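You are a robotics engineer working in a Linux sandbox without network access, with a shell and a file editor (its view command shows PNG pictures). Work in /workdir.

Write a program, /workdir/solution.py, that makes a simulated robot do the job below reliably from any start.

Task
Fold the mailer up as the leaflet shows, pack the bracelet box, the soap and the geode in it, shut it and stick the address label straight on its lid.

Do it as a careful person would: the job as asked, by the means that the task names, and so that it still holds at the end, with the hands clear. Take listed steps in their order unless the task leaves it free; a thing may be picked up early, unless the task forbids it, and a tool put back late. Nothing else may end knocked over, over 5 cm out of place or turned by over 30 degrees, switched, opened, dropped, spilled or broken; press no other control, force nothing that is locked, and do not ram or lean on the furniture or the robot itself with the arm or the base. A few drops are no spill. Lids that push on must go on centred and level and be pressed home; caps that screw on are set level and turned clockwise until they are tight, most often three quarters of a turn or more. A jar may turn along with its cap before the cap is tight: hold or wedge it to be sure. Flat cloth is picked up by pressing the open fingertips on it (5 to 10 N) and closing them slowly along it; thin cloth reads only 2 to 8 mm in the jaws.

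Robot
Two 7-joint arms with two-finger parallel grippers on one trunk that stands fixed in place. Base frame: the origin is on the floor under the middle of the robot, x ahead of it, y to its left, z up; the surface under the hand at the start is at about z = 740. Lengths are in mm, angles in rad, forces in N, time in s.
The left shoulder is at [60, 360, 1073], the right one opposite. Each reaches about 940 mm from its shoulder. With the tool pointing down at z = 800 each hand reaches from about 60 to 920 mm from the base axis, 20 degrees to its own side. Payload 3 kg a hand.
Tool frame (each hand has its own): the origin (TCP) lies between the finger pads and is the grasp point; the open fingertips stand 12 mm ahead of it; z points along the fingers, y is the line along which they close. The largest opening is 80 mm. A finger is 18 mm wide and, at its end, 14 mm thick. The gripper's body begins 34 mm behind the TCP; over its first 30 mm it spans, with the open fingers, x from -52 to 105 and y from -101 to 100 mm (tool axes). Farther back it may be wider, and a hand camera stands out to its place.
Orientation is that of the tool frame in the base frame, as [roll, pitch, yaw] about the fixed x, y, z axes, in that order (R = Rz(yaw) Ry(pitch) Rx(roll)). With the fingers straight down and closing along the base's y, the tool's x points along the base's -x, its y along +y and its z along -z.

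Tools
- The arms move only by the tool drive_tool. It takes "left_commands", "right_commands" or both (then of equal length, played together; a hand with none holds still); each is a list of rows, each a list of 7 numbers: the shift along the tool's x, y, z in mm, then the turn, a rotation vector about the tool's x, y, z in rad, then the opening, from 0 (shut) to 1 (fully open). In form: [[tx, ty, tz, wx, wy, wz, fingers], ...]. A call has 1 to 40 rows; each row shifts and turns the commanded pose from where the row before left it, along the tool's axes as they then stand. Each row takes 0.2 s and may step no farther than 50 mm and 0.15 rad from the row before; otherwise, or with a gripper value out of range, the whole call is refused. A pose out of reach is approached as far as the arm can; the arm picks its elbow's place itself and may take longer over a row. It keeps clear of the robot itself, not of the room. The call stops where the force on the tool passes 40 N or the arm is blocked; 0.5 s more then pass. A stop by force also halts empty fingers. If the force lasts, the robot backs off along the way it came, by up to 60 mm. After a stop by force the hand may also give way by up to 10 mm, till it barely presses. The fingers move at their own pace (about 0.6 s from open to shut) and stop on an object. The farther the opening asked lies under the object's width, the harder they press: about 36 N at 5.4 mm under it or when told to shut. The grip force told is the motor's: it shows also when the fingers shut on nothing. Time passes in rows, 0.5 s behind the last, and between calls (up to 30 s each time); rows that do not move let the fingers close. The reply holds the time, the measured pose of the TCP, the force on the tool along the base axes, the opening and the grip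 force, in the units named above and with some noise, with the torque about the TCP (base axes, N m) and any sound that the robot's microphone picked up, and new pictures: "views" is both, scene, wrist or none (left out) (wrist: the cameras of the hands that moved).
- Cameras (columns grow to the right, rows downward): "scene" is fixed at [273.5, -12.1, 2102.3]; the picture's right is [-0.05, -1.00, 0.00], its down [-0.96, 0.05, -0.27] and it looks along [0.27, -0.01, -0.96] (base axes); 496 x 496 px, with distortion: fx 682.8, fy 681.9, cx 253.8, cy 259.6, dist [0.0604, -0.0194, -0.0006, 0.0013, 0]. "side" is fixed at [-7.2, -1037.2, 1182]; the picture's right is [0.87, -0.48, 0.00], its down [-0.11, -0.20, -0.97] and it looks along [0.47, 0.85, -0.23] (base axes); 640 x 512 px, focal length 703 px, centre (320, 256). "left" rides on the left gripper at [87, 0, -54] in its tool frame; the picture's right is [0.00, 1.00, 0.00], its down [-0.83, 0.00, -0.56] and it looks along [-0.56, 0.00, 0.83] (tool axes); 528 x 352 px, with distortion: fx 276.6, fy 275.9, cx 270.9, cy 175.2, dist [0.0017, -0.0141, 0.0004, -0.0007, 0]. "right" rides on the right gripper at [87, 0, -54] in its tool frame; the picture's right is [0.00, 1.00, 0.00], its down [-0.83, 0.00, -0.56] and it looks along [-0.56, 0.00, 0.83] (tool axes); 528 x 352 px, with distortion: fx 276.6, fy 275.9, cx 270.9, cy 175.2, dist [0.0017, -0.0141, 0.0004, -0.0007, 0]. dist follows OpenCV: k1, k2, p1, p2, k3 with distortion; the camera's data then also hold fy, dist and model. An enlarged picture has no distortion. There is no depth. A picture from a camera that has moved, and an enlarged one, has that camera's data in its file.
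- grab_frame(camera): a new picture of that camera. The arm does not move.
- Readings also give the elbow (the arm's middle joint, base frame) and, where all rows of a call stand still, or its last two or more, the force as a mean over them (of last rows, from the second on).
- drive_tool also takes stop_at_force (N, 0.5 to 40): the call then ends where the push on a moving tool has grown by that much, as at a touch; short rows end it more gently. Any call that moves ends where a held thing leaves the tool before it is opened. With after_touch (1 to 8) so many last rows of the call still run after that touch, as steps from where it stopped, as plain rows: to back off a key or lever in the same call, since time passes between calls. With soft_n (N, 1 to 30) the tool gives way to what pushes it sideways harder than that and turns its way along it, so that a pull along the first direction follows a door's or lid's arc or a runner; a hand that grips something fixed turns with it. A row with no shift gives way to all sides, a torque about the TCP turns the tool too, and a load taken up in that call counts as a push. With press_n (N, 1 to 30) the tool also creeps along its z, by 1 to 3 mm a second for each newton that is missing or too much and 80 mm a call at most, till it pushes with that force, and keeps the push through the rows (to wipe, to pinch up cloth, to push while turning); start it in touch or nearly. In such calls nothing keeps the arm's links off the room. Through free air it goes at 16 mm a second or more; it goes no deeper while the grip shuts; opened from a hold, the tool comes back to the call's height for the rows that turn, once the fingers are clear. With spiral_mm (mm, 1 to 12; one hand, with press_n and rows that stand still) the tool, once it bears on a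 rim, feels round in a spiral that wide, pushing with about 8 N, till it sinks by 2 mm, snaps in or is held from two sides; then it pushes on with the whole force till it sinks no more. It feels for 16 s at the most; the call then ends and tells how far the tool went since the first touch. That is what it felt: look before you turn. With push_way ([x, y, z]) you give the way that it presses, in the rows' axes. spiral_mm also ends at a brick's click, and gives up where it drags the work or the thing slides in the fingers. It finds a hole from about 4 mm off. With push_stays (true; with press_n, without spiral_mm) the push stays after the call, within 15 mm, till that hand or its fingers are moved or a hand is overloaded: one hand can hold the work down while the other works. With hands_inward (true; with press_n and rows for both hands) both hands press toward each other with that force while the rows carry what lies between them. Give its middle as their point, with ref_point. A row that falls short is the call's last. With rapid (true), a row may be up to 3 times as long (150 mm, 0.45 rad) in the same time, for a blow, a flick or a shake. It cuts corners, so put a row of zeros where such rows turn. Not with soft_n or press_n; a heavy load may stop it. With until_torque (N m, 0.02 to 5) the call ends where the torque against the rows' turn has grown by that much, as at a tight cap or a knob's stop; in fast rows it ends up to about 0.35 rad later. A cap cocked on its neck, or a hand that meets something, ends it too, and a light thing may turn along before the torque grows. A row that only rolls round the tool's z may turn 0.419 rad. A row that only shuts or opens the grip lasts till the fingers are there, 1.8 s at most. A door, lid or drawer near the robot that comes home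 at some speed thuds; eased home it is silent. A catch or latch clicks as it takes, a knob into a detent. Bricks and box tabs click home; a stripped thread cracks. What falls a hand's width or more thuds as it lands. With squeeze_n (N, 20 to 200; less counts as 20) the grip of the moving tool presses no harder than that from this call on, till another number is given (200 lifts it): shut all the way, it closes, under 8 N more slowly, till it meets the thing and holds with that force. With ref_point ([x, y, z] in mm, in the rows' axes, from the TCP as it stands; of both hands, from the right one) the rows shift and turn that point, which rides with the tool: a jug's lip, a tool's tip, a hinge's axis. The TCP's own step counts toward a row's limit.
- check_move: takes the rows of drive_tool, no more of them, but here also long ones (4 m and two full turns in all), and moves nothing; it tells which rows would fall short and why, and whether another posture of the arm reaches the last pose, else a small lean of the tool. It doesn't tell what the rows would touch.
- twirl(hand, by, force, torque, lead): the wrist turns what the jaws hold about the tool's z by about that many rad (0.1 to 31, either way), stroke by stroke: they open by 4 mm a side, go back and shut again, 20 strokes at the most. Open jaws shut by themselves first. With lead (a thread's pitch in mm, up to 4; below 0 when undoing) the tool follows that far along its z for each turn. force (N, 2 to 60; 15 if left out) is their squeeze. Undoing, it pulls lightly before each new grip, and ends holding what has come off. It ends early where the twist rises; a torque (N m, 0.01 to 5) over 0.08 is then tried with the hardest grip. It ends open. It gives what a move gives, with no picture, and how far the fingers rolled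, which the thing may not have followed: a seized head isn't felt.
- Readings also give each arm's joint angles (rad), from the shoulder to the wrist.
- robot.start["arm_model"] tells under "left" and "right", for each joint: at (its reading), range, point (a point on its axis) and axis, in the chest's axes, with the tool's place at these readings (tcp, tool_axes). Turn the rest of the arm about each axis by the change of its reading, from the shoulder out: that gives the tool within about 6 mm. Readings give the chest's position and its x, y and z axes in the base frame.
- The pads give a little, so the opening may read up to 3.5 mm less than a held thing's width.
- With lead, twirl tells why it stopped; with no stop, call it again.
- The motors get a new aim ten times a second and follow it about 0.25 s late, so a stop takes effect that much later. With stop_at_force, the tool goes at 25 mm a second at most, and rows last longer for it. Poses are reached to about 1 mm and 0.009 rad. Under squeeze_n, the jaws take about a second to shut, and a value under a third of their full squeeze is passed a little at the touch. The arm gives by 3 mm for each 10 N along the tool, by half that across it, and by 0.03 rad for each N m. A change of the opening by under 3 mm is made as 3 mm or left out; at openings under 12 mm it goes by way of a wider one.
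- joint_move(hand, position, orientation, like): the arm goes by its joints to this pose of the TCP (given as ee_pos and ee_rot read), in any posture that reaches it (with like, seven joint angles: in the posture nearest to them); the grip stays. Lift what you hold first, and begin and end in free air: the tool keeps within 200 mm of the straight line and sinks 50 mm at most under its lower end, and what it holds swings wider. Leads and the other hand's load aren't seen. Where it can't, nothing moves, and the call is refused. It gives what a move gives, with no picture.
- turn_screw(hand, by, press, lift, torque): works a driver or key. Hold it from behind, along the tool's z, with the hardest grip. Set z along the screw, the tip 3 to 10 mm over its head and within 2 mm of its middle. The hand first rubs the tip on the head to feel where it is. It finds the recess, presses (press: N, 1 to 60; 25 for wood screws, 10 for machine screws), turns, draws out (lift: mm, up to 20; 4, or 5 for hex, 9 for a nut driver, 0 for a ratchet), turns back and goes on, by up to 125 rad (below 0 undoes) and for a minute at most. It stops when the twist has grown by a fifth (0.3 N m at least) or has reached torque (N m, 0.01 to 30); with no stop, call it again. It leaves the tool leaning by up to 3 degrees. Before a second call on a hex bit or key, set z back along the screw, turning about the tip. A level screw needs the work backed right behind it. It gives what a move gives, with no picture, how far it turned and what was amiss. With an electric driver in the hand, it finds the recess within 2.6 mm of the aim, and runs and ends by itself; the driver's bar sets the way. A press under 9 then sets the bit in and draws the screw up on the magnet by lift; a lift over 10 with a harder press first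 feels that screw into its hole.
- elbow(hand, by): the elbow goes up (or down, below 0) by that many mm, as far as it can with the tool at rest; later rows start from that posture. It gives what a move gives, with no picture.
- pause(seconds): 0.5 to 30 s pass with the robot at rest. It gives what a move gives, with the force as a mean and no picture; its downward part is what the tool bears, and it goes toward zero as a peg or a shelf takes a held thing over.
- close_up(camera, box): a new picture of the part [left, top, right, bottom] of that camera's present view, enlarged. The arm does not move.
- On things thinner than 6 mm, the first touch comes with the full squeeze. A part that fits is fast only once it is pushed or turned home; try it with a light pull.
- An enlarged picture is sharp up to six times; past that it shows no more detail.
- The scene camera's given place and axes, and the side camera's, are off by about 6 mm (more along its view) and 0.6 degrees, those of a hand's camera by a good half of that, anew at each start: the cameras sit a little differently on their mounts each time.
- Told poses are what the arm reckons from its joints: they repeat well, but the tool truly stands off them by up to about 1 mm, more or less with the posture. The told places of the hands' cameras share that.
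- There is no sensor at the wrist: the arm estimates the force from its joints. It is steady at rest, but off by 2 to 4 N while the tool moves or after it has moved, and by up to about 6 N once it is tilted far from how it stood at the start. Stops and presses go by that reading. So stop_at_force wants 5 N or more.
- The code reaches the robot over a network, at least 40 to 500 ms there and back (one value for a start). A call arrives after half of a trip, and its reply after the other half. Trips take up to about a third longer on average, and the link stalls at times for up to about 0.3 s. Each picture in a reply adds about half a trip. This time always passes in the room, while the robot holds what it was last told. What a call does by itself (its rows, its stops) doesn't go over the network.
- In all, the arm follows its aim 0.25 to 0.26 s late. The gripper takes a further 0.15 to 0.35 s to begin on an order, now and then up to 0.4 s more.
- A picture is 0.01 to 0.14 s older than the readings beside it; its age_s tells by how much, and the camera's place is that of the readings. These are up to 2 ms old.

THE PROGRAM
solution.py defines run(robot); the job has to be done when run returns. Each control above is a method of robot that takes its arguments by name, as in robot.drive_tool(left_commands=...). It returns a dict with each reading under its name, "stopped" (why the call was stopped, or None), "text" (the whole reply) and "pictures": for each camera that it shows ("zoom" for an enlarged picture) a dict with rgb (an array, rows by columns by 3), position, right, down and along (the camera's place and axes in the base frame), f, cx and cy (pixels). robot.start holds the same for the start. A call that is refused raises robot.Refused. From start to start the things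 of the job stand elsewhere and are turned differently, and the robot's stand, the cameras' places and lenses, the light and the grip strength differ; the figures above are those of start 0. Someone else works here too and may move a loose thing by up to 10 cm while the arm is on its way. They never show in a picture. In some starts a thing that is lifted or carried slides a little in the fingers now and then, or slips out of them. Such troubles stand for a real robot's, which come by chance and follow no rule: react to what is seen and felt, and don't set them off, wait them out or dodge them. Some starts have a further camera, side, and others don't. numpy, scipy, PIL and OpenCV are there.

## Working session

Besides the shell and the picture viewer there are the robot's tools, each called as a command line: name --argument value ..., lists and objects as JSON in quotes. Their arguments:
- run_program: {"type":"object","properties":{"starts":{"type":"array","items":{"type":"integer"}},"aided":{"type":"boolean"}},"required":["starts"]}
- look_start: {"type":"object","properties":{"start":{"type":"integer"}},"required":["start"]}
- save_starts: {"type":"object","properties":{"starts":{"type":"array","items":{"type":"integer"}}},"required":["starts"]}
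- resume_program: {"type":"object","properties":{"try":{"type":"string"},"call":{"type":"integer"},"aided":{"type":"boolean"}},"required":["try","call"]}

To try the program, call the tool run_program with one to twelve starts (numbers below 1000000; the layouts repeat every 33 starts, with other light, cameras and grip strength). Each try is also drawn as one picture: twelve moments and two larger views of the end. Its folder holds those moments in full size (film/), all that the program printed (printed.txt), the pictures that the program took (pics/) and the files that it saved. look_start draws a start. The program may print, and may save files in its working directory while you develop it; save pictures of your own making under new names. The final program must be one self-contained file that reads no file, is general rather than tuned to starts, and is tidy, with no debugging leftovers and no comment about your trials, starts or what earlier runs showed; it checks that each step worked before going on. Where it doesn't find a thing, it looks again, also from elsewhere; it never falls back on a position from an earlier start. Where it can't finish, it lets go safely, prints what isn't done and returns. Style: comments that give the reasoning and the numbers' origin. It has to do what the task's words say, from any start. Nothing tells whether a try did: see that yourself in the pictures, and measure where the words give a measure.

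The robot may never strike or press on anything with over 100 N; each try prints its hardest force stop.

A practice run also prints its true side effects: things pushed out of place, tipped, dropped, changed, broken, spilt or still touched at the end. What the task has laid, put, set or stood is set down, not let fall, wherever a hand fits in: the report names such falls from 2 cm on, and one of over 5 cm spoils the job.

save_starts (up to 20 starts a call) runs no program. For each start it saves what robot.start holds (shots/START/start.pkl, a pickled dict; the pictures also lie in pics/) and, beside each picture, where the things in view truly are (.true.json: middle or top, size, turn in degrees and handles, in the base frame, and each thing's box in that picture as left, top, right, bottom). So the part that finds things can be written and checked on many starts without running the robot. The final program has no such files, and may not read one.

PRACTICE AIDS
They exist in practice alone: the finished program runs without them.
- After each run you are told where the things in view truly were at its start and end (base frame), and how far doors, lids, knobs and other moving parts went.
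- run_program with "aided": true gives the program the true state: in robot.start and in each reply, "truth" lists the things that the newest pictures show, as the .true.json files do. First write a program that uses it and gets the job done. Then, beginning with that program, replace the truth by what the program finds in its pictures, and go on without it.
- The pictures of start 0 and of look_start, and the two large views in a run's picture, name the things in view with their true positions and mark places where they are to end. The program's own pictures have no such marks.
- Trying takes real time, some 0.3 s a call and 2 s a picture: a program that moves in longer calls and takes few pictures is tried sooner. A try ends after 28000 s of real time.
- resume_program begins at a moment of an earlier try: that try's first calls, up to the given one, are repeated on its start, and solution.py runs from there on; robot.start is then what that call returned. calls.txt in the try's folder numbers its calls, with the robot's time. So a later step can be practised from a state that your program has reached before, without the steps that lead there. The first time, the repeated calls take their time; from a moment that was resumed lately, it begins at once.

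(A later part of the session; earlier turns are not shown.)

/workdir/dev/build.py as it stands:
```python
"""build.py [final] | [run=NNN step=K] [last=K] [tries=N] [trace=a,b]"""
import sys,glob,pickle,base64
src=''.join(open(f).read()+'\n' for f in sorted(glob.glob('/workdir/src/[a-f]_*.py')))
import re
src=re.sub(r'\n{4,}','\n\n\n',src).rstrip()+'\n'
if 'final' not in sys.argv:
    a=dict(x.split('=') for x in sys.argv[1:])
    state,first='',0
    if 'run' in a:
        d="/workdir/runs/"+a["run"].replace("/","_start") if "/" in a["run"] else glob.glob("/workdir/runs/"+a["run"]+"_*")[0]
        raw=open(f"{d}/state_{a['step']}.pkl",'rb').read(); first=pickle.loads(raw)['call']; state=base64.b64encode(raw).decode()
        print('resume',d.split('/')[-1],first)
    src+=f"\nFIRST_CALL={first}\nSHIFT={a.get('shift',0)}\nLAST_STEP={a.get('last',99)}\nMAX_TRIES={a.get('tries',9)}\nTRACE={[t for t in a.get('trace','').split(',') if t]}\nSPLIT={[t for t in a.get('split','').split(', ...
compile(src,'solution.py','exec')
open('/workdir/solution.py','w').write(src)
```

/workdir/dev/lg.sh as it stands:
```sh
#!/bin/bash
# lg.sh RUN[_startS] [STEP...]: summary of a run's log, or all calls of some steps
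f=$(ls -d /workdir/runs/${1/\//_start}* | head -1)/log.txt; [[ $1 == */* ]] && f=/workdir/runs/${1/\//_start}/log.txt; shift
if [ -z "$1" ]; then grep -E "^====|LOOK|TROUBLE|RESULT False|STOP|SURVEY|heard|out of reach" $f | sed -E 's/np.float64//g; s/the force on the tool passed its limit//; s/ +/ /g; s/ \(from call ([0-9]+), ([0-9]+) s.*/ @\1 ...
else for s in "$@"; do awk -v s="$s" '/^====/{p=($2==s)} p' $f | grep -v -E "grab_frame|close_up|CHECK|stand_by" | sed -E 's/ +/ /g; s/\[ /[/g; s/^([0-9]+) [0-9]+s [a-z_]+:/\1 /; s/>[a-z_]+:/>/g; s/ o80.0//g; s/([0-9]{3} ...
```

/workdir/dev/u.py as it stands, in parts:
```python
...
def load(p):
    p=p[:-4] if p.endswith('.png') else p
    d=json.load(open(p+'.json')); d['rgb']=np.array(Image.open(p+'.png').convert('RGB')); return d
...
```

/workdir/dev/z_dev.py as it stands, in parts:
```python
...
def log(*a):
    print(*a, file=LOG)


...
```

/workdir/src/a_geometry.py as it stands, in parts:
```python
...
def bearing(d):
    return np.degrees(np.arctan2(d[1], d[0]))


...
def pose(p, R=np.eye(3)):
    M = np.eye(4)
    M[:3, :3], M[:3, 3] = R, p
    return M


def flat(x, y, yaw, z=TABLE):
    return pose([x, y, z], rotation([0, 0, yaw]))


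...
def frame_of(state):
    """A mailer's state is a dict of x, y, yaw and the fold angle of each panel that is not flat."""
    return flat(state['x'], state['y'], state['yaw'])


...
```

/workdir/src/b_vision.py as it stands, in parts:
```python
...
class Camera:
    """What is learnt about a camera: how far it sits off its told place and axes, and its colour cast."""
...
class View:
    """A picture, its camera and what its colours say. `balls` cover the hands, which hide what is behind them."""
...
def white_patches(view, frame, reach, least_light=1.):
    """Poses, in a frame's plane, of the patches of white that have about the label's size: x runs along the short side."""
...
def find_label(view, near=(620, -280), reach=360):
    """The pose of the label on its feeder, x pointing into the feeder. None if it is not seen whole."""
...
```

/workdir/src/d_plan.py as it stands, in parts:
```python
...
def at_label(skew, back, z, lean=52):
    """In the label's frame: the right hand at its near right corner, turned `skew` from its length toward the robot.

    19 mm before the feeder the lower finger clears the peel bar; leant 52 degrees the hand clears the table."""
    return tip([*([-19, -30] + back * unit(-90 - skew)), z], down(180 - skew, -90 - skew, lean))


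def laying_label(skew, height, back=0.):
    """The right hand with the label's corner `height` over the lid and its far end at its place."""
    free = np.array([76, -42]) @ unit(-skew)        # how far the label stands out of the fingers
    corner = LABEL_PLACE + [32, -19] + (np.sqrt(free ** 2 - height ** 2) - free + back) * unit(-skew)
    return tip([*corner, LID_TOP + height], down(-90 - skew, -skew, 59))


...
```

```bash
cd /workdir && cat src/b_vision.py
```

```text
# ---------------------------------------------------------------- pictures

WOOD = np.array([150., 127., 92.])      # each picture is scaled so that the table has this colour
GOODS = {'bracelet box': (56., 88., 19.), 'soap': (44., 64., 18.), 'geode': (48., 56., 19.)}
LABEL = (88., 46.)
FEEDER = (118., 120., 75.)              # the label lies on its top, with its middle over the front face


def chroma(rgb):
    """Log ratios red/green and blue/green: they tell colours apart whatever the shade."""
    logs = np.log(np.asarray(rgb, np.float32) + 6)
    return logs[..., 0] - logs[..., 1], logs[..., 2] - logs[..., 1]


class Camera:
    """What is learnt about a camera: how far it sits off its told place and axes, and its colour cast."""

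    def __init__(self, name):
        self.name = name
        self.spread = np.array([6, 6, 10, .6, .6, .6] if name == 'scene' else [3.5, 3.5, 6, .35, .35, .35])    # as told
        self.error = np.zeros(6)
        self.gain = 1.


class View:
    """A picture, its camera and what its colours say. `balls` cover the hands, which hide what is behind them."""

    def __init__(self, picture, camera, balls):
        self.camera = camera
        axes = np.array([picture['right'], picture['down'], picture['along']], float).T
        self.told = pose(picture['position'], Rotation.from_matrix(axes).as_matrix())
        self.focal = np.array([picture['f'], picture.get('fy', picture['f'])], float)
        self.centre = np.array([picture['cx'], picture['cy']], float) - .5
        self.dist = picture.get('dist')
        rgb = cv2.GaussianBlur(np.asarray(picture['rgb'], np.float32), (0, 0), .6)
        self.shape = rgb.shape[:2]
        self.clear = np.ones(self.shape, np.uint8)
        pixels, depths = self.project(balls[:, :3])
        for pixel, depth, radius in zip(pixels, depths, balls[:, 3]):
            if depth > 2.5 * radius + 30 and np.abs(pixel).max() < 2000:
                cv2.circle(self.clear, tuple(int(c) for c in pixel), int(1.25 * radius * self.focal[0] / depth), 0, -1)
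        self.clear = self.clear > 0
        self.red_clips = ndimage.maximum_filter(rgb[..., 0], 5) > 245       # in a bright picture, light things lose their tint
        self.green_clips = rgb[..., 1] > 245
        self.balance(rgb)
        rgb *= camera.gain
        self.red, self.blue = chroma(rgb)
        self.light = rgb.mean(-1) / WOOD.mean()
        self.tealness = (rgb[..., 1] + rgb[..., 2]) / 2 - rgb[..., 0]
        self.teal = (self.red < -.33) & (np.abs(self.blue) < .25) & self.clear
        self.warm = (self.red - self.blue > .22) & (self.red > -.02) & (self.blue < -.06) & self.clear

    def balance(self, rgb):
        """Sets the camera's gains so that the wood in the middle of the table has its usual colour."""
        x, y = np.meshgrid(np.arange(540, 720, 6.), np.arange(-450, 520, 6.))
        colours = self.sample(rgb, np.stack([x, y, np.full_like(x, TABLE)], -1)).reshape(-1, 3)
        red, blue = chroma(colours)
        colours = colours[(red > 0) & (red < .36) & (blue < -.13) & (blue > -.55)]
        if len(colours) > 500:
            self.camera.gain = WOOD / np.median(colours, 0)

    def frame(self):
        return self.told @ pose(self.camera.error[:3], rotation(self.camera.error[3:]))

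    def project(self, points):
        frame = self.frame()
        q = (points - frame[:3, 3]) @ frame[:3, :3]
        xy = q[..., :2] / np.maximum(q[..., 2:], 10)
        if self.dist is not None:
            k1, k2, p1, p2, k3 = self.dist
            x, y = np.clip(xy[..., 0], -1.3, 1.3), np.clip(xy[..., 1], -1.3, 1.3)
            r = x * x + y * y
            xy = xy * (1 + r * (k1 + r * (k2 + r * k3)))[..., None] + np.stack(
                [2 * p1 * x * y + p2 * (r + 2 * x * x), 2 * p2 * x * y + p1 * (r + 2 * y * y)], -1)
        return xy * self.focal + self.centre, q[..., 2]

    def sample(self, image, points):
        """The image's values at a two-dimensional array of points in the room; zero outside the picture."""
        return lookup(image, self.project(points)[0])

    def silhouette(self, frames, shrink=1):
        mask = np.zeros((self.shape[0] // shrink, self.shape[1] // shrink), np.uint8)
        corners = self.project(np.vstack([apply(frame, OUTLINE[name]) for name, frame in frames.items()]))[0]
        corners = np.clip(((corners + .5) / shrink - .5) * 8, -3e4, 3e4).astype(np.int32)
        for polygon in np.split(corners, np.cumsum([len(OUTLINE[name]) for name in frames])[:-1]):
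            cv2.fillConvexPoly(mask, polygon, 1, shift=3)
        return mask


def lookup(image, pixels):
    pixels = pixels.astype(np.float32)
    return cv2.remap(np.asarray(image, np.float32), pixels[..., 0], pixels[..., 1], cv2.INTER_LINEAR)


def plane(centre, reach, cell, z):
    """A square of points at height z: rows run along x, columns along y."""
    steps = np.arange(-reach, reach + cell / 2, cell)
    x, y = np.meshgrid(centre[0] + steps, centre[1] + steps, indexing='ij')
    return np.stack([x, y, np.full_like(x, z)], -1)


def largest_patch(mask):
    labels, count = ndimage.label(mask)
    if not count:
        return mask
    return labels == 1 + np.argmax(np.bincount(labels.ravel())[1:])


# ---------------------------------------------------------------- finding the mailer

def overlap_score(views, around):
    """A function that tells how much teal, less how much table, a state's silhouette covers (mm^2 per view)."""
    gains = []
    for view in views:
        gain = np.where(view.teal, 1, np.where(view.warm, -1, -.15 * view.clear)).astype(np.float32)
        gain = cv2.resize(gain, (view.shape[1] // 2, view.shape[0] // 2), interpolation=cv2.INTER_AREA)
        gains.append(gain * (2 * view.project(around)[1] / view.focal[0]) ** 2 / len(views))

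    def score(state):
        frames = panel_frames(state)
        return sum(float(gain[view.silhouette(frames, 2) > 0].sum()) for view, gain in zip(views, gains))
    return score


def climb(score, guess, spread):
    """Pattern search over the entries named in `spread`, held weakly to the guess."""
    ways = [{name: 1} for name in spread]
    ways += [{PANELS[name][0]: 1, name: -1} for name in spread if name in PANELS and PANELS[name][0] in spread]

    def value(state):
        return score(state) - 15 * sum(((state[name] - guess[name]) / spread[name]) ** 2 for name in spread)
    guess = {**dict.fromkeys(spread, 0.), **guess}
    best, most = guess, value(guess)
    for share in (1, .5, .25, .12):
        for _ in range(6):
            before = most
            for way in ways:
                step = share * min(spread[name] for name in way)
                for sign in (1, -1):
                    state = {**best, **{name: best[name] + sign * step * k for name, k in way.items()}}
                    worth = value(state)
                    if worth > most:
                        best, most = state, worth
                        break
            if most == before:
                break
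    return best, most


def match_edges(view, state, reach):
    """Pairs points of the model's outline with the nearest step from teal to table across it."""
    frames = panel_frames(state)
    covered = view.silhouette(frames)
    eye = view.frame()[:3, 3]
    rows = []
    for index, (name, frame) in enumerate(frames.items()):
        sight = eye - apply(frame, OUTLINE[name].mean(0))
        facing = sight @ frame[:3, 2] / np.linalg.norm(sight)
        if abs(facing) < .15:
            continue
        local, outward, crease = RIM[name][:, :3].copy(), RIM[name][:, 3:6], RIM[name][:, 6]
        local[:, 2] += np.sign(facing) * CARD / 2 * (1 - crease)       # cut edges are brown: only the face is teal
        pixels, depth = view.project(apply(frame, local))
        along = view.project(apply(frame, local + np.cross(outward, [0, 0, 1])))[0] - pixels
        normal = along[:, ::-1] * [1, -1] / (np.linalg.norm(along, axis=1, keepdims=True) + 1e-9)
        normal *= np.sign(((view.project(apply(frame, local + outward))[0] - pixels) * normal).sum(1, keepdims=True))
        bulge = crease * CARD / 2 * view.focal[0] / np.maximum(depth, 10)
        rows.append(np.c_[np.full(len(local), index), local, normal, pixels + normal * bulge[:, None], bulge][depth > 60])
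    rows = np.vstack(rows)
    rows = rows[lookup(covered, (rows[:, 6:8] + 3 * rows[:, 4:6])[None])[0] < .1]
    offsets = np.arange(-reach - 3, reach + 3.1, .5)
    pixels = rows[:, None, 6:8] + offsets[:, None] * rows[:, None, 4:6]
    tealness, teal, warm = (lookup(image, pixels) for image in (view.tealness, view.teal, view.warm))
    fall = (tealness[:, 4:-8] - tealness[:, 8:-4])
    valid = (teal[:, 1:-11] > .5) & (warm[:, 11:-1] > .5)
    best = np.argmax(valid * fall / (1 + (offsets[6:-6] / reach) ** 2), 1)
    each = np.arange(len(rows))
    near = np.clip(best[:, None] + np.arange(-3, 4), 0, fall.shape[1] - 1)
    weight = np.maximum(fall[each[:, None], near] - .5 * fall[each, best][:, None], 0) + 1e-9
    found = (weight * offsets[6:-6][near]).sum(1) / weight.sum(1)
    good = valid[each, best] & (fall[each, best] > 8)
    rows[:, 6:8] += rows[:, 4:6] * (found - rows[:, 8])[:, None]
    return rows[good]


def fit_edges(views, state, spread, cameras=()):
    """Refines the entries of the state named in `spread`, and the given cameras' errors, on the outline's edges.

    Returns the state and the share of the edge points that lie within a pixel and a half of the model."""
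    names = list(spread)
    prior = np.r_[[state.get(name, 0.) for name in names], np.zeros(6 * len(cameras))]
    sigma = np.concatenate([[spread[name] for name in names]] + [camera.spread for camera in cameras])
    x = np.concatenate([prior[:len(names)]] + [camera.error for camera in cameras])

    def unpack(x):
        for camera, error in zip(cameras, x[len(names):].reshape(-1, 6)):
            camera.error = error
        return {**state, **dict(zip(names, x))}

    def misses(x):
        frames = np.array(list(panel_frames(unpack(x)).values()))
        parts = []
        for view, rows in zip(views, matches):
            frame = frames[rows[:, 0].astype(int)]
            points = np.einsum('nij,nj->ni', frame[:, :3, :3], rows[:, 1:4]) + frame[:, :3, 3]
            parts.append(((view.project(points)[0] - rows[:, 6:8]) * rows[:, 4:6]).sum(1))
        return np.concatenate(parts)

    for reach in (12, 9, 6, 4, 3, 3):
        matches = [match_edges(view, unpack(x), reach) for view in views]
        miss = misses(x)
        if len(miss) < 20:
            return unpack(x), 0.
        slope = np.stack([misses(x + .01 * step) - miss for step in np.eye(len(x))], 1) / .01
        change = np.zeros(len(x))
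        for _ in range(5):
            weight = .3 / (1 + ((miss + slope @ change) / (reach / 4)) ** 2) ** 2
            change = np.linalg.solve(slope.T @ (weight[:, None] * slope) + np.diag(sigma ** -2.),
                                     -slope.T @ (weight * miss) - (x - prior) / sigma ** 2)
        x = x + change
    matches = [match_edges(view, unpack(x), 8) for view in views]
    return unpack(x), float(np.mean(np.abs(misses(x)) < 1.5))


def agreement(views, state):
    """How well the state's silhouette and the teal around it coincide (0 to 1), over all views."""
    frames = panel_frames(state)
    shared = either = 0
    for view in views:
        covered = view.silhouette(frames) > 0
        labels = ndimage.label(view.teal)[0]
        teal = np.isin(labels, np.unique(labels[covered & view.teal]))
        shared += (covered & teal).sum()
        either += (teal | covered & view.warm).sum()
    return shared / max(either, 1)


def follow(views, guesses, spread):
    """The mailer's state, searched near the guesses and, if it may have moved, around them. None if nothing fits."""
    score = overlap_score(views, middle_of(guesses[0]))
    for wide in (False, True):
        if wide and 'x' in spread:
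            steps = np.arange(-150, 151, 30)
            guesses = sorted(({**guess, 'x': guess['x'] + x, 'y': guess['y'] + y, 'yaw': guess['yaw'] + turn} for guess in guesses
                              for x in steps for y in steps for turn in range(-45, 46, 15)), key=score)[:-4:-1]
        scaled = {name: size * (2.5 if wide else 1) for name, size in spread.items()}
        states, scores = zip(*(climb(score, guess, scaled) for guess in guesses))
        # Card before card does not show in the outline, so the first guess wins unless another is clearly better
        # by the very folds in which the two differ.
        best = states[np.argmax(scores)]
        first = {**best, **{name: states[0][name] for name in spread if abs(states[0][name] - best[name]) > 2 * spread[name]}}
        first = max(first, states[0], key=score)
        state, share = fit_edges(views, best if score(best) > score(first) + 60 else first, spread)
        if share > .5 and agreement(views, state) > .92:
            return state
    return None


def find_blank(views):
    """Tries the flat blank at every place and turn on a map of the teal that the views show."""
    cell = 6.
    points = plane((600, 0), 540, cell, TABLE + CARD)
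    gain = sum(view.sample(view.teal * 1. - view.warm - .3 * (view.clear & ~view.teal & ~view.warm), points) for view in views)
    best = None
    for yaw in range(-180, 180, 3):
        stencil = np.zeros((101, 101), np.float32)
        for corners in OUTLINE.values():
            cv2.fillConvexPoly(stencil, np.int32((apply(flat(0, 0, yaw), corners)[:, 1::-1] / cell + 50) * 8), 1, shift=3)
        scores = cv2.filter2D(gain.astype(np.float32), -1, stencil, borderType=cv2.BORDER_CONSTANT) / stencil.sum()
        where = np.unravel_index(np.argmax(scores), scores.shape)
        if best is None or scores[where] > best[0]:
            best = scores[where], {'x': points[where][0], 'y': points[where][1], 'yaw': float(yaw)}
    return best[1] if best[0] > .4 else None


# ---------------------------------------------------------------- finding the other things

def mark_of(view, name):
    """The colour that only this good has: pink card, the soap's green band, purple crystals."""
    if name == 'bracelet box':
        return (view.red > .3 - .2 * view.red_clips) & (view.blue > -.08) & (view.blue < .45) & (view.light > .4) & view.clear
    if name == 'soap':
        return (view.red < -.07) & (view.blue < -.22) & (view.light > .4) & view.clear
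    return (view.blue > .55) & (view.red > .1) & view.clear


def top_of(view, name):
    """The colours of a good's top: its mark, with the cream soap or the geode's pale rim."""
    mask = mark_of(view, name)
    if name == 'bracelet box':
        mask = mask | view.red_clips & (view.blue > -.08)
    if name == 'soap':
        pale = (view.red < .11) & (view.light > 1.1) | (view.red < .08) & (view.blue > -.24) & (view.light > .7)      # in light or shade
        mask = mask | pale & (view.red > -.3) & (view.blue < -.07) | view.green_clips
    if name == 'geode':
        mask = mask | (view.blue > -.12) & (view.red > -.27) & (view.red < .22) & (view.light > .6) | (view.blue > .3)
    return mask & view.clear


def spot_good(views, name, floor=TABLE):
    """Where most of the views show a good's mark, or None."""
    points = plane((620, 150), 520, 4., floor + GOODS[name][2])
    marked = sum(ndimage.uniform_filter(view.sample(mark_of(view, name), points), 5) for view in views)
    bare = sum(ndimage.uniform_filter(view.sample(view.warm & ~top_of(view, name), points), 3) for view in views)
    score = ndimage.uniform_filter(marked - bare, 7 if name == 'bracelet box' else 2)
    return points[largest_patch(score > .7 * score.max())].mean(0)[:2] if score.max() > .45 else None


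def rectangle(points):
    """Middle, bearing of the short side, short and long side of the least rectangle around the points."""
    centre, (a, b), angle = cv2.minAreaRect(points[:, :2].astype(np.float32))
    return np.array(centre), wrap(angle + 90 * (a > b), -90, 180), min(a, b) + .5, max(a, b) + .5


def measure_good(view, name, near, floor=TABLE):
    """The pose of a good near a place: x runs along its short side. None if it is not seen whole."""
    short, long, height = GOODS[name]
    points = plane(near, 150, 1., floor + height)
    mark = largest_patch(ndimage.binary_opening(view.sample(mark_of(view, name), points) > .5, iterations=2))
    if mark.sum() < 120:
        return None
    top = view.sample(top_of(view, name), points) > .5
    top &= np.linalg.norm(points - points[mark].mean(0), axis=-1) < np.hypot(short, long) / 2 + 14
    top = ndimage.binary_fill_holes(ndimage.binary_closing(top, iterations=2))
    top = largest_patch(ndimage.binary_opening(top, iterations=4))
    if name != 'geode':
        # A box shows a side too. Its top is what stays of the patch when that is slid away by the side's width.
        shift = (points[mark].mean(0) - view.frame()[:3, 3]) * (height / (view.frame()[2, 3] - floor))
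        top &= ndimage.shift(top, shift[:2] * (1. if name == 'bracelet box' else .6), order=0)
    if top.sum() < .5 * short * long:
        return None
    centre, yaw, a, b = rectangle(points[top])
    if abs(a - short) > 9 or abs(b - long) > 10:
        return None
    if name == 'geode':
        # An uneven stone sits still in the jaws where it is narrowest.
        yaw = min(range(-90, 90, 2), key=lambda turn: np.ptp(points[top][:, :2] @ unit(turn)))
    return flat(*centre, yaw, floor)


def white_patches(view, frame, reach, least_light=1.):
    """Poses, in a frame's plane, of the patches of white that have about the label's size: x runs along the short side."""
    white = (np.abs(view.red) < .16) & (view.blue > -.17) & (view.blue < .17) & (view.light > least_light) & view.clear
    cell = 2. if reach > 150 else .5
    points = plane((0, 0), reach, cell, 0)
    mask = ndimage.binary_closing(view.sample(white, apply(frame, points)) > .5, iterations=int(3 / cell))     # over the print
    labels, count = ndimage.label(ndimage.binary_opening(ndimage.binary_fill_holes(mask), iterations=int(7 / cell)))
    patches = [rectangle(points[labels == 1 + k]) for k in range(count)]
    return [flat(*centre, yaw, 0) for centre, yaw, short, long in patches if abs(short - LABEL[1]) < 8 and abs(long - LABEL[0]) < 9]


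def find_label(view, near=(620, -280), reach=360):
    """The pose of the label on its feeder, x pointing into the feeder. None if it is not seen whole."""
    level = flat(*near, 0, TABLE + FEEDER[2])
    dark = (view.light < .95) & (view.blue > -.05) & (view.red < .08) & (view.red > -.3)
    for patch in white_patches(view, level, reach, 1.2):
        for frame in (level @ patch, level @ patch @ flat(0, 0, 180, 0)):
            if view.sample(dark, apply(frame, plane((68, 0), 36, 6., 0))).mean() > .75:
                return frame
    return None
```

```bash
cd /workdir && cat dev/goodstats.py | head -50; cat > /tmp/g.py <<'EOF'
import glob,pickle,numpy as np
rows={}
for f in glob.glob('/workdir/runs/1[01]*_start*/state_5.pkl'):
    try: s=pickle.load(open(f,'rb'))
    except Exception as e: continue
    st=int(f.split('start')[1].split('/')[0])
    for n,c in s['cameras'].items(): rows[(st,n)]=np.ones(3)*c['gain']
print(len({k[0] for k in rows}),'starts')
for n in ('scene','left','right'):
    g=np.array([v for k,v in rows.items() if k[1]==n])
    m=g.mean(1); r=np.log(g[:,0]/g[:,1]); b=np.log(g[:,2]/g[:,1])
    print(n,'gain',np.percentile(m,[0,5,25,50,75,95,100]).round(2),'red',np.percentile(r,[0,5,50,95,100]).round(3),'blue',np.percentile(b,[0,5,50,95,100]).round(3))
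EOF
python3 /tmp/g.py; cat dev/tv.py | head -60
```

```text
# goodstats.py SCALE RUN...: re-measures all recorded close looks at goods, pictures scaled in brightness
exec(open('/workdir/dev/tv.py').read())
import os,collections
from multiprocessing import Pool
def one(a):
    run,n,scales=a
    try: v,rec=goodview(run,n)
    except Exception: return None
    t=rec['truth']
    if not t or v.camera.name!='left': return None
    eye=v.frame()[:3,3]
    if np.linalg.norm(np.array(t['centre'][:2])-rec['near'])>25 or eye[2]>1030: return None
    d='/workdir/runs/'+run.replace('/','_start'); m=rec['view']
    f=sorted((p for p in glob.glob(f"{d}/pics/*.png") if '/000_' not in p),key=lambda p:int(p.split('/')[-1].split('_')[0]))[m['pic']-1]
    j=json.load(open(f[:-4]+'.json')); out=[]
    g0=v.camera.gain.copy()
    for target in scales:      # target = wanted mean gain (small = bright picture)
        k=1 if not target else g0.mean()/target
        j['rgb']=np.clip(v.rgb*k,0,255); c=Camera('left'); c.error=m['error']; c.gain=g0/k
        w=View(j,c,m['balls']); g=measure_good(w,rec['name'],rec['near'],rec['floor'])
        out.append(None if g is None else float(np.linalg.norm(g[:2,3]-t['centre'][:2])))
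    return run,n,rec['name'],rec['floor']>TABLE,g0,out
if __name__=='__main__':
    scales=[float(x) for x in sys.argv[1].split(',')]; jobs=[]
    for r in sys.argv[2:]:
        for d in sorted(glob.glob(f'/workdir/runs/{r}_start*')):
            jobs+=[(d.split('/')[-1].replace('_start','/'),int(f.split('_')[-1][:-4]),scales) for f in glob.glob(d+'/good_*.pkl')]
    with Pool(2) as p: res=[x for x in p.map(one,jobs) if x]
    pickle.dump(res,open('/tmp/goods.pkl','wb'))
    G=np.array([r[4] for r in res]); print(len(res),'mean gain pct',np.percentile(G.mean(1),[0,5,50,95,100])*100,'r/g',np.percentile(G[:,0]/G[:,1],[0,50,100])*100,'b/g',np.percentile(G[:,2]/G[:,1],[0,50,100])*100)
    for name in GOODS:
        for inbox in (False,True):
            rs=[r for r in res if r[2]==name and r[3]==inbox]
            print(name,'in box' if inbox else '',len(rs),*[f"| {s}: miss {sum(r[5][i] is None for r in rs)} max {max([r[5][i] or 0 for r in rs]):.1f}" for i,s in enumerate(scales)])
    print('missed as recorded:',collections.Counter((r[0],r[2]) for r in res if r[5][0] is None))
39 starts
scene gain [0.86 0.86 0.94 1.03 1.11 1.3  1.33] red [-0.049 -0.045 -0.009  0.075  0.093] blue [-0.067 -0.062  0.008  0.042  0.103]
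left gain [0.63 0.73 0.84 0.9  0.96 1.03 1.05] red [-0.047 -0.023  0.013  0.062  0.143] blue [-0.119 -0.079 -0.007  0.048  0.061]
right gain [0.74 0.79 0.88 0.93 0.98 1.16 1.24] red [-0.072 -0.047 -0.002  0.045  0.053] blue [-0.035 -0.014  0.033  0.078  0.087]
import json,glob,pickle,time,sys
from PIL import Image
for _f in sorted(glob.glob('/workdir/src/[a-f]_*.py')): exec(compile(open(_f).read(),_f,'exec'))
np.set_printoptions(precision=1, suppress=True, linewidth=200)
def truth(s):
    d={}
    for f in glob.glob(f'/workdir/shots/{s}/pics/*.true.json'):
        j=json.load(open(f))
        for t in (j if isinstance(j,list) else j['things']): d[t['name']]=t
    return d
def balls_of(r):
    out=[]
    for h in HANDS:
        b=hand_balls(r[h+'_opening']); out.append(np.c_[apply(pose(r[h+'_ee_pos'],Rotation.from_euler('xyz',r[h+'_ee_rot']).as_matrix()),b[:,:3]),b[:,3]])
    return np.vstack(out)
def shot(s):
    st=pickle.load(open(f'/workdir/shots/{s}/start.pkl','rb')); mounts=[Camera(c) for c in ('scene','left','right')]
    return [View(st['pictures'][c.name],c,balls_of(st)) for c in mounts],truth(s),st
def overlay(view,rgb,state,rows=None,k=1):
    im=cv2.resize(np.ascontiguousarray(rgb),None,fx=k,fy=k,interpolation=cv2.INTER_CUBIC)
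    for n,f in panel_frames(state).items():
        cv2.polylines(im,[np.int32(np.clip(((view.project(apply(f,OUTLINE[n]))[0]+.5)*k-.5)*8,-3e4,3e4))],True,(255,255,0),1,cv2.LINE_AA,3)
    if rows is not None:
        for r in rows: cv2.circle(im,tuple(np.int32((r[6:8]+.5)*k)),1,(255,0,0),-1)
    return im
def look(run,n):
    """views, rgbs and record of a look of a run"""
    d='/workdir/runs/'+run.replace('/','_start'); rec=pickle.load(open(f'{d}/look_{n}.pkl','rb')); views=[];rgbs=[]
    for m in rec['views']:
        f=sorted((p for p in glob.glob(f"{d}/pics/*.png") if '/000_' not in p),key=lambda p:int(p.split('/')[-1].split('_')[0]))[m['pic']-1]; j=json.load(open(f[:-4]+'.json')); j['rgb']=np.array(Image.open(f).convert('RGB'))
        c=Camera(m['camera']); c.error=m['error']; c.gain=m['gain']; views.append(View(j,c,m['balls'])); rgbs.append(j['rgb'])
    return views,rgbs,rec
def show(run,n,state=None,out='/tmp/look.png',k=1):
    views,rgbs,rec=look(run,n); ims=[overlay(v,r,state or rec['found'],k=k) for v,r in zip(views,rgbs)]
    ims=[cv2.resize(i,None,fx=352*k/i.shape[0],fy=352*k/i.shape[0],interpolation=cv2.INTER_AREA) for i in ims]
    Image.fromarray(np.hstack(ims)).save(out)
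def runviews(run,count=99):
    """survey views of a run (first pictures), with the final calibration"""
    d='/workdir/runs/'+run.replace('/','_start'); st=pickle.load(open(d+'/state_1.pkl','rb')); cams={}
    for n,c in st['cameras'].items(): cams[n]=Camera(n); cams[n].__dict__.update(c)
    fs=sorted((p for p in glob.glob(f"{d}/pics/*.png") if '/000_' not in p),key=lambda p:int(p.split('/')[-1].split('_')[0]))[:count]; out=[]
    for f in fs:
        j=json.load(open(f[:-4]+'.json')); j['rgb']=np.array(Image.open(f).convert('RGB')); n=f[:-4].split('_')[-1].replace('zoom','scene')
        v=View(j,cams[n],np.zeros((1,4))); v.rgb=j['rgb']; out.append(v)
    return out,st
def topdown(v,z=TABLE):
    g=Room.GRID.copy(); g[...,2]=z
    return v.sample(v.rgb,g).astype(np.uint8)[::-1,::-1]
def goodview(run,n):
    d='/workdir/runs/'+run.replace('/','_start'); rec=pickle.load(open(f'{d}/good_{n}.pkl','rb')); m=rec['view']
    f=sorted((p for p in glob.glob(f"{d}/pics/*.png") if '/000_' not in p),key=lambda p:int(p.split('/')[-1].split('_')[0]))[m['pic']-1]
    j=json.load(open(f[:-4]+'.json')); j['rgb']=np.array(Image.open(f).convert('RGB'))
    c=Camera(m['camera']); c.error=m['error']; c.gain=m['gain']; v=View(j,c,m['balls']); v.rgb=j['rgb']
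    return v,rec
```

```bash
cd /workdir && grep -n "LOOK label" runs/113_start20/log.txt | cut -c1-230; W=100 dev/lg.sh 113/20 22 | head -20; grep -n "pic" runs/113_start20/log.txt | tail -22 | tr '\n' ';'
```

```text
619:   LOOK label scene 104 [] frame [581.8 153.3 800.5] 90 true [498.0, -248.0, 903.0] -95.0 44
620:   LOOK label left 105 [] frame [581.8 153.3 800.5] 90 true [498.0, -248.0, 903.0] -95.0 44
624:   LOOK label left 106 [(array([ 0.2, -1.5]), np.float64(0.9))] frame [581.  169.1 866.1] 90 true [582.0, 166.0, 862.0] -90.0 37
674:   LOOK label scene 112 [(array([ 1. , -1.8]), np.float64(0.0))] frame [581.7 153.8 800.5] 90 true [583.0, 152.0, 799.0] -90.0 2
==== 22 peel the label off (from call 627, 1176 s, real 1272 s)
629 2056>2045 travel 12 |r [485 -212 965.8] F[3 -1 1] o79.8 e2f
632 2065 travel 20 |r [473 -301 836.3] F[0 -2 -1] o23.1 e15
633 2066 move 11 |r [477 -244 820.5] F[-2 -1 0] o23.1 e20
634 2067 move 3 |r [478 -245 825.9] F[0 0 -1] o23.1
635 2068 move 2 |r [478 -246 829.2] F[-2 -1 -2] o14.3
636 2069 move 2 |r [477 -246 833 ] F[-1 2 3] o0.3
637 2070 move 8 |r [477 -254 851.9] F[0 -1 0] o0.3 e20
638 2071 move 20 |r [475 -278 931.8] F[1 0 -1] o0.3 e24f
 RESULT True
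561:589 grab_frame right pic 93;572:599 close_up scene pic 94;573:600 grab_frame left pic 95;574:601 grab_frame right pic 96;594:621 grab_frame left pic 97;595:622 grab_frame right pic 98;597:625 close_up scene pic 99;598:626 grab_frame left pic 100;599:627 grab_frame right pic 101;604:630 grab_frame right pic 102;612:639 close_up scene pic 103;616:642 close_up scene pic 104;617:643 grab_frame left pic 105;623:648 grab_frame left pic 106;642:666 close_up scene pic 107;643:667 grab_frame left pic 108;644:668 grab_frame right pic 109;667:695 grab_frame left pic 110;668:696 grab_frame right pic 111;670:699 close_up scene pic 112;671:700 grab_frame left pic 113;672:701 grab_frame right pic 114;
```

```bash
cd /workdir && cat > dev/labelstats.py <<'EOF'
# re-finds the label (feeder, in hand, on lid) in recorded pictures made brighter/darker and tinted
exec(open('/workdir/dev/tv.py').read())
import re,collections
from multiprocessing import Pool
VAR=[(0,0,0),(.62,0,0),(.7,.12,-.1),(.7,-.08,.1),(.7,.12,.1),(.7,-.08,-.1),(1.35,0,0)]
def view_of(d,st,cam,pic,var):
    f=sorted((p for p in glob.glob(f"{d}/pics/*.png") if '/000_' not in p),key=lambda p:int(p.split('/')[-1].split('_')[0]))[pic-1]
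    j=json.load(open(f[:-4]+'.json')); rgb=np.array(Image.open(f).convert('RGB')).astype(float)
    c=Camera(cam); c.__dict__.update(st['cameras'][cam]); g0=np.ones(3)*c.gain
    g=g0 if not var[0] else var[0]*np.exp([var[1],0,var[2]])/np.exp([var[1],0,var[2]]).mean()
    j['rgb']=np.clip(rgb*g0/g,0,255); c.gain=g
    return View(j,c,np.zeros((1,4))), (rgb.max(-1)>250).mean()
def one(d):
    try: st=pickle.load(open(d+'/state_24.pkl','rb'))
    except Exception: return []
    L=open(d+'/log.txt').read().split('==== 22')[1].splitlines(); out=[]
    m=next(re.search(r'grab_frame right pic (\d+)',l) for l in L if 'grab_frame right' in l)
    r=[]
    for var in VAR:
        v,_=view_of(d,st,'right',int(m[1]),var); a=find_label(v); r.append(None if a is None else np.r_[a[:2,3],bearing(a[:,0])])
    out.append((d,'feeder',r))
    m=next(re.search(r'close_up scene pic (\d+)',l) for l in L if 'close_up scene' in l)
    r=[]
    for var in VAR:
        v,_=view_of(d,st,'scene',int(m[1]),var); a=find_label(v,st['room']['label'][:2,3],80); r.append(np.zeros(3) if a is None else None)
    out.append((d,'gone',r))
    for l in L:
        m=re.search(r'LOOK label (\w+) (\d+) \[\(array.*frame \[(.*?)\] (-?\d+) true',l)
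        if m:
            p=[float(x) for x in m[3].split()]; F=flat(p[0],p[1],float(m[4])-90,p[2]); r=[]
            for var in VAR:
                v,_=view_of(d,st,m[1],int(m[2]),var); a=white_patches(v,F,75 if p[2]>810 else 90); r.append(np.r_[a[0][:2,3],bearing(a[0][:,0])] if a else None)
            out.append((d,'hand' if p[2]>810 else 'lid '+m[1],r))
    return out
if __name__=='__main__':
    ds=[d for r in sys.argv[1:] for d in sorted(glob.glob(f'/workdir/runs/{r}_start*'))]
    with Pool(2) as p: res=[x for o in p.map(one,ds) for x in o]
    for kind in sorted({r[1] for r in res}):
        rs=[r for r in res if r[1]==kind and r[2][0] is not None]
        print(kind,len(rs),'of',sum(r[1]==kind for r in res))
        for i,var in enumerate(VAR):
            dv=np.array([r[2][i]-r[2][0] for r in rs if r[2][i] is not None]).reshape(-1,3)
            print('   ',var,'miss',sum(r[2][i] is None for r in rs),'max shift',np.abs(dv).max(0) if len(dv) else '')
EOF
time python3 dev/labelstats.py 105 112 113
```

```text
feeder 22 of 22
    (0, 0, 0) miss 0 max shift [0. 0. 0.]
    (0.62, 0, 0) miss 0 max shift [0.7 0.5 0.6]
    (0.7, 0.12, -0.1) miss 0 max shift [0.3 0.3 1. ]
    (0.7, -0.08, 0.1) miss 0 max shift [0.2 0.4 0.6]
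    (0.7, 0.12, 0.1) miss 0 max shift [0.1 0.3 0.5]
    (0.7, -0.08, -0.1) miss 0 max shift [0.2 0.4 0.6]
    (1.35, 0, 0) miss 0 max shift [0. 0. 0.]
gone 22 of 22
    (0, 0, 0) miss 0 max shift [0. 0. 0.]
    (0.62, 0, 0) miss 0 max shift [0. 0. 0.]
    (0.7, 0.12, -0.1) miss 0 max shift [0. 0. 0.]
    (0.7, -0.08, 0.1) miss 0 max shift [0. 0. 0.]
    (0.7, 0.12, 0.1) miss 0 max shift [0. 0. 0.]
    (0.7, -0.08, -0.1) miss 0 max shift [0. 0. 0.]
    (1.35, 0, 0) miss 0 max shift [0. 0. 0.]
hand 0 of 22
    (0, 0, 0) miss 0 max shift 
    (0.62, 0, 0) miss 0 max shift 
    (0.7, 0.12, -0.1) miss 0 max shift 
    (0.7, -0.08, 0.1) miss 0 max shift 
    (0.7, 0.12, 0.1) miss 0 max shift 
    (0.7, -0.08, -0.1) miss 0 max shift 
    (1.35, 0, 0) miss 0 max shift 
lid left 2 of 2
    (0, 0, 0) miss 0 max shift [0. 0. 0.]
    (0.62, 0, 0) miss 0 max shift [0.2 0.5 0. ]
    (0.7, 0.12, -0.1) miss 0 max shift [0.3 0.5 0.6]
    (0.7, -0.08, 0.1) miss 0 max shift [0.5 0.5 0. ]
    (0.7, 0.12, 0.1) miss 0 max shift [0.4 0.5 0.7]
    (0.7, -0.08, -0.1) miss 0 max shift [0.  0.2 0. ]
    (1.35, 0, 0) miss 0 max shift [0. 0. 0.]
lid scene 20 of 20
    (0, 0, 0) miss 0 max shift [0. 0. 0.]
    (0.62, 0, 0) miss 0 max shift [0.2 0.1 1. ]
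    (0.7, 0.12, -0.1) miss 0 max shift [0.3 0.3 0.9]
    (0.7, -0.08, 0.1) miss 0 max shift [0.3 0.2 0.8]
    (0.7, 0.12, 0.1) miss 0 max shift [0.2 0.3 1. ]
    (0.7, -0.08, -0.1) miss 0 max shift [0.3 0.2 0.8]
    (1.35, 0, 0) miss 0 max shift [0.  0.  0.6]
real	0m17.679s
user	0m28.243s
sys	0m0.974s
```

```bash
cd /workdir && python3 - <<'EOF'
s=open('dev/labelstats.py').read()
s=s.replace("F=flat(p[0],p[1],float(m[4])-90,p[2]); r=[]\n","F=flat(p[0],p[1],float(m[4])-90,p[2]); r=[]\n            if p[2]>810:\n                k=st['job']['skew']; F=pose(p,(frame_of(st['room']['mailer'])@laying_label(k,52)@np.linalg.inv(at_label(k,2,0,90)))[:3,:3])\n")
open('dev/labelstats.py','w').write(s)
EOF
python3 dev/labelstats.py 102 103 105 112 113 | grep -A7 "^hand\|^feeder"
```

```text
feeder 41 of 41
    (0, 0, 0) miss 0 max shift [0. 0. 0.]
    (0.62, 0, 0) miss 0 max shift [0.7 2.  2. ]
    (0.7, 0.12, -0.1) miss 0 max shift [0.6 1.9 1.7]
    (0.7, -0.08, 0.1) miss 0 max shift [0.6 0.9 1.7]
    (0.7, 0.12, 0.1) miss 0 max shift [0.6 0.9 1.7]
    (0.7, -0.08, -0.1) miss 0 max shift [0.6 0.9 1.7]
    (1.35, 0, 0) miss 0 max shift [0. 0. 0.]
--
hand 37 of 41
    (0, 0, 0) miss 0 max shift [0. 0. 0.]
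    (0.62, 0, 0) miss 0 max shift [0.5 0.5 1.5]
    (0.7, 0.12, -0.1) miss 0 max shift [0.4 0.5 1.5]
    (0.7, -0.08, 0.1) miss 0 max shift [0.6 0.8 2.4]
    (0.7, 0.12, 0.1) miss 0 max shift [0.2 0.5 1.4]
    (0.7, -0.08, -0.1) miss 0 max shift [0.5 0.5 2.4]
    (1.35, 0, 0) miss 0 max shift [0.2 0.6 1. ]
```

```bash
cd /workdir && python3 dev/build.py final && cp solution.py dev/final_v2.py && diff dev/final_v1.py solution.py; wc -l solution.py; python3 -m pyflakes solution.py 2>&1 | head; grep -n -i "trial\|run [0-9]\|start [0-9]\|debug\|open(\|pickle\|truth" solution.py
```

```text
192,194c192,196
< def panel_boxes(state):
<     return [(frame @ pose((OUTLINE[name].max(0) + OUTLINE[name].min(0)) / 2), np.ptp(OUTLINE[name], axis=0) / 2 + [0, 0, CARD / 2])
<             for name, frame in panel_frames(state).items()]
---
> def mailer_gaps(state, points):
>     """Distances from the nearest panel, each taken as the box round its outline."""
>     return np.minimum.reduce([
>         box_distance(frame @ pose((OUTLINE[name].max(0) + OUTLINE[name].min(0)) / 2), np.ptp(OUTLINE[name], axis=0) / 2 + [0, 0, CARD / 2], points)
>         for name, frame in panel_frames(state).items()])
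243a246,247
>         self.red_clips = ndimage.maximum_filter(rgb[..., 0], 5) > 245       # in a bright picture, light things lose their tint
>         self.green_clips = rgb[..., 1] > 245
447,448c451,456
<         # Card before card does not show in the outline, so the first guess wins unless another is clearly better.
<         state, share = fit_edges(views, states[np.argmax(scores) if max(scores) > scores[0] + 60 else 0], spread)
---
>         # Card before card does not show in the outline, so the first guess wins unless another is clearly better
>         # by the very folds in which the two differ.
>         best = states[np.argmax(scores)]
>         first = {**best, **{name: states[0][name] for name in spread if abs(states[0][name] - best[name]) > 2 * spread[name]}}
>         first = max(first, states[0], key=score)
>         state, share = fit_edges(views, best if score(best) > score(first) + 60 else first, spread)
476c484
<         return (view.red > .3) & (view.blue > -.08) & (view.blue < .45) & (view.light > .4) & view.clear
---
>         return (view.red > .3 - .2 * view.red_clips) & (view.blue > -.08) & (view.blue < .45) & (view.light > .4) & view.clear
484a493,494
>     if name == 'bracelet box':
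>         mask = mask | view.red_clips & (view.blue > -.08)
487c497
<         mask = mask | pale & (view.red > -.3) & (view.blue < -.07)
---
>         mask = mask | pale & (view.red > -.3) & (view.blue < -.07) | view.green_clips
624,625c634,635
<         for frame, half in panel_boxes(self.mailer) if self.mailer else ():
<             gaps = np.minimum(gaps, box_distance(frame, half, points))
---
>         if self.mailer:
>             gaps = np.minimum(gaps, mailer_gaps(self.mailer, points))
980,982c990,992
< def rest_pose(hand):
<     """Over everything on the table, 545 mm before the shoulder, where the upper arm stands upright."""
<     return tip([605, OUTWARD[hand] * 320, TABLE + 310], down(OUTWARD[hand] * 140))
---
> def rest_pose(hand, outward=-4.):
>     """Over everything on the table, 546 mm from the shoulder, where the upper arm stands upright."""
>     return tip([*(SHOULDER[hand] + 546 * unit(OUTWARD[hand] * outward)), TABLE + 310], down(OUTWARD[hand] * 140))
1015a1026
> HAND_ROOM = 110.                        # the hand's body and its camera reach 105 mm from the fingers' line
1149c1160,1162
<     """The place on the table, within both arms' reach, that leaves the stance the most room."""
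---
>     """The place on the table, within both arms' reach, that leaves the stance the most room.
> 
>     Nearer than 500 mm the forearms get in each other's way, and past y = 200 the right arm is at full stretch."""
1154,1155c1167,1169
<         gap = stance_gap(room, balls, flat(*place, yaw))
<         return min(gap, 20) + .25 * min(gap, 45) - .05 * abs(place[0] - liked_x) - .04 * abs(place[1] - liked_y)
---
>         (x, y), gap = place, stance_gap(room, balls, flat(*place, yaw))
>         awkward = .1 * max(500 - x, 0) + .3 * max(y - 200, 0)
>         return min(gap, 20) + .25 * min(gap, 45) - .05 * abs(x - liked_x) - .04 * abs(y - liked_y) - awkward
1237c1251
<             'sides': work_place(room, SIDE_STANCE, -90, 30, range(-30, 210, 10)),
---
>             'sides': work_place(room, SIDE_STANCE, -90, 30, range(-30, 280, 10)),
1240a1255,1264
> def place_aside(room, point):
>     """The nearest place for the box that leaves HAND_ROOM around a point and keeps the box off all else."""
>     def worth(state):
>         outline = apply(frame_of(state), [[u, v, 0] for u in (-120, 0, 120) for v in (-75, 0, 90)])
>         free = np.minimum(room.fixed_gaps(outline), room.goods_gaps(outline)).min()
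>         return min(mailer_gaps(state, point), HAND_ROOM + 25) + 3 * min(free, 20) - .1 * abs(state['y'] - room.mailer['y'])
>     best = max(({**room.mailer, 'y': y, 'yaw': -90.} for y in np.arange(-140., 240, 10)), key=worth)
>     return {key: best[key] for key in ('x', 'y', 'yaw')}
> 
> 
1315c1339
<         x, y, yaw = (self.room.mailer[key] - value for key, value in self.places[place].items())
---
>         x, y, yaw = (self.room.mailer[key] - value for key, value in place.items())
1465,1466c1489,1490
<             last = measure_good(self.view('left'), name, good[:2, 3])
<             if last is not None and np.linalg.norm(last[:2, 3] - good[:2, 3]) < 10:
---
>             last = spot_good([self.view('left')], name)
>             if last is not None and np.linalg.norm(last - good[:2, 3]) < 12:
1541a1566,1568
>         palm = room.goods[name][:3, 3] + [0, 0, 9 + PALM]
>         if mailer_gaps(room.mailer, palm) < HAND_ROOM and not self.in_box(room.goods[name]):
>             self.move_box(place_aside(room, palm))      # the good has fallen beside the box, whose walls would stop the hand
1572c1599
<             if self.is_at('walls', 10, 4):
---
>             if self.is_at(self.places['walls'], 10, 4):
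1698,1701c1725,1728
<     def move_box(self, place):
<         """Takes the front wall as a handle and draws the box to a work place, its lid away from the robot."""
<         room, arms = self.room, self.arms
<         if self.is_at(place, 25, 8):
---
>     def move_box(self, goal):
>         """Takes the front wall as a handle and draws the box to a place, its lid away from the robot."""
>         arms, start = self.arms, self.room.mailer
>         if self.is_at(goal, 25, 8):
1704c1731,1732
<         arms.travel({'left': rest_pose('left'), 'right': raised(self.frame() @ handle, 50)}, {'right': 60.})
---
>         aside = ramp(max(start['y'], goal['y']), 150, -4, 270, 20)      # the right arm has to pass the left one
>         arms.travel({'left': rest_pose('left', aside), 'right': raised(self.frame() @ handle, 50)}, {'right': 60.})
1709d1736
<         start, goal = room.mailer, self.places[place]
1716c1743
<         return self.is_at(place, 25, 8)
---
>         return self.is_at(goal, 25, 8)
1747c1774,1776
<         """A push on a front ear would fold its wall instead, so it is pinched and turned about its crease."""
---
>         """A push on a front ear would fold its wall instead, so it is pinched and turned about its crease.
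> 
>         This ear hardly shows in the outline, so the jaws tell where it is: they catch it up to 45 degrees off their aim."""
1753a1783
>             self.room.mailer[name] = 85. * (first < 35)
1755c1785
<         self.expect({name: 85.})
---
>         self.room.mailer[name] = 85.
1757a1788,1789
>         if arms.opening(hand) < 1:
>             raise Trouble(f'the {name} slid out of the jaws')
2114c2146
<             ('turn the box', None, lambda attempt: self.move_box('sides'), 3),
---
>             ('turn the box', None, lambda attempt: self.move_box(self.places['sides']), 3),
2121,2122c2153,2154
<             ('draw the box to the middle', None, lambda attempt: self.move_box('lid'), 3),
<             *((f'pack the {name}', 'lid', lambda attempt, name=name: self.pack(name), 5) for name in PACKING),
---
>             ('draw the box to the middle', None, lambda attempt: self.move_box(self.places['lid']), 3),
>             *((f'pack the {name}', None, lambda attempt, name=name: self.pack(name), 5) for name in PACKING),
2148,2149c2180,2181
<                 if place and not self.is_at(place, 35, 12):
<                     self.slide_blank(attempt) if self.angle('front') < 45 else self.move_box(place)
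---
>                 if place and not self.is_at(self.places[place], 35, 12):
>                     self.slide_blank(attempt) if self.angle('front') < 45 else self.move_box(self.places[place])
2202 solution.py
python3.13: No module named pyflakes
```

```bash
cd /workdir && python3 - <<'EOF'
import glob,re
for f in sorted(glob.glob('runs/*_start*/log.txt')):
    t=open(f).read()
    for part in t.split('==== ')[1:]:
        if re.match(r'\d+ pack',part) and 'TROUBLE' in part:
            L=part.splitlines()
            out=[]
            for l in L[1:]:
                if 'TROUBLE' in l or 'RESULT' in l: out.append(l.strip()[:45])
                elif 'GOOD' in l and out and 'TROUBLE' in out[-1]: out.append(l.split('GOOD')[1][-34:])
                elif '>put:' in l and 'grip' in l: out.append('PUT')
            m=re.findall(r'LOOK x=(\d+)\S* y=(-?\d+)',part)
            print(f.split('/')[1],L[0][:22],m[:1],' | '.join(out)[:330])
EOF
```

```text
085_start14 15 pack the soap (from [('526', '113')] TROUBLE the thing slipped out of the fingers |  ([750.0, 403.0, 749.0], 180.0, 0) | PUT | RESULT True
085_start14 16 pack the geode (fro [('528', '112')] TROUBLE the thing slipped out of the fingers | ([639.0, 459.0, 749.0], -151.0, 0) | PUT | RESULT True
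087_start0 14 pack the bracelet b [] TROUBLE the mailer is not seen as it should b | PUT | TROUBLE the mailer is not seen as it should b | PUT | TROUBLE the mailer is not seen as it should b | PUT | TROUBLE the mailer is not seen as it should b | PUT | TROUBLE the mailer is not seen as it should b
087_start2 14 pack the bracelet b [('567', '10')] TROUBLE the thing slipped out of the fingers |  ([777.0, 486.0, 749.0], -90.0, 0) | PUT | RESULT True
087_start2 15 pack the soap (from [('567', '14')] TROUBLE the soap is not in the jaws | e ([807.0, 231.0, 749.0], -1.0, 0) | PUT | RESULT True
098_start17 15 pack the soap (from [('573', '33')] TROUBLE the soap is not in the jaws |  ([718.0, 430.0, 749.0], 171.0, 0) | TROUBLE the soap has slid too far in the fing | PUT | TROUBLE the soap has slid too far in the fing | PUT | TROUBLE stopped in row 8 (left hand): the for |  ([775.0, 304.0, 749.0], 180.0, 0) | TROUBLE stopped in row 7 (left hand): the for | PUT
098_start19 15 pack the soap (from [('529', '34')] TROUBLE stopped in row 8 (left hand): the for | PUT | PUT | RESULT True
102_start4 16 pack the geode (fro [('492', '82')] TROUBLE the thing slipped out of the fingers |  ([651.0, 348.0, 749.0], -10.0, 0) | PUT | RESULT True
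103_start43 15 pack the soap (from [('537', '32')] TROUBLE the soap is not in the jaws |  ([711.0, 278.0, 749.0], 119.0, 0) | PUT | RESULT True
103_start43 16 pack the geode (fro [('540', '31')] TROUBLE the thing slipped out of the fingers |  ([801.0, 281.0, 749.0], -71.0, 0) | TROUBLE the thing slipped out of the fingers |  ([678.0, 269.0, 749.0], -21.0, 0) | PUT | RESULT True
103_start48 14 pack the bracelet b [('520', '41')] TROUBLE the bracelet box is not in the jaws |  ([551.0, 504.0, 749.0], -91.0, 0) | PUT | RESULT True
105_start51 15 pack the soap (from [('526', '84')] TROUBLE the thing slipped out of the fingers | ([695.0, 548.0, 749.0], -180.0, 0) | PUT | RESULT True
105_start51 16 pack the geode (fro [('527', '83')] TROUBLE the thing slipped out of the fingers | e ([807.0, 333.0, 749.0], 19.0, 0) | PUT | RESULT True
112_start21 16 pack the geode (fro [('519', '135')] TROUBLE the thing slipped out of the fingers | e ([555.0, 300.0, 749.0], -4.0, 0) | TROUBLE stopped in row 8 (left hand): the for | e ([555.0, 300.0, 749.0], -4.0, 0) | TROUBLE stopped in row 7 (left hand): the for | e ([555.0, 300.0, 749.0], -4.0, 0) | TROUBLE stopped in row 8 (left hand): the for | e ([555.0, 300.0, 749.0], -4
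113_start21 16 pack the geode (fro [('519', '133')] TROUBLE the thing slipped out of the fingers | e ([541.0, 283.0, 749.0], -8.0, 0) | PUT | RESULT True
```

```bash
cd /workdir
cmp solution.py dev/final_v2.py && echo same
```

```text
same
```

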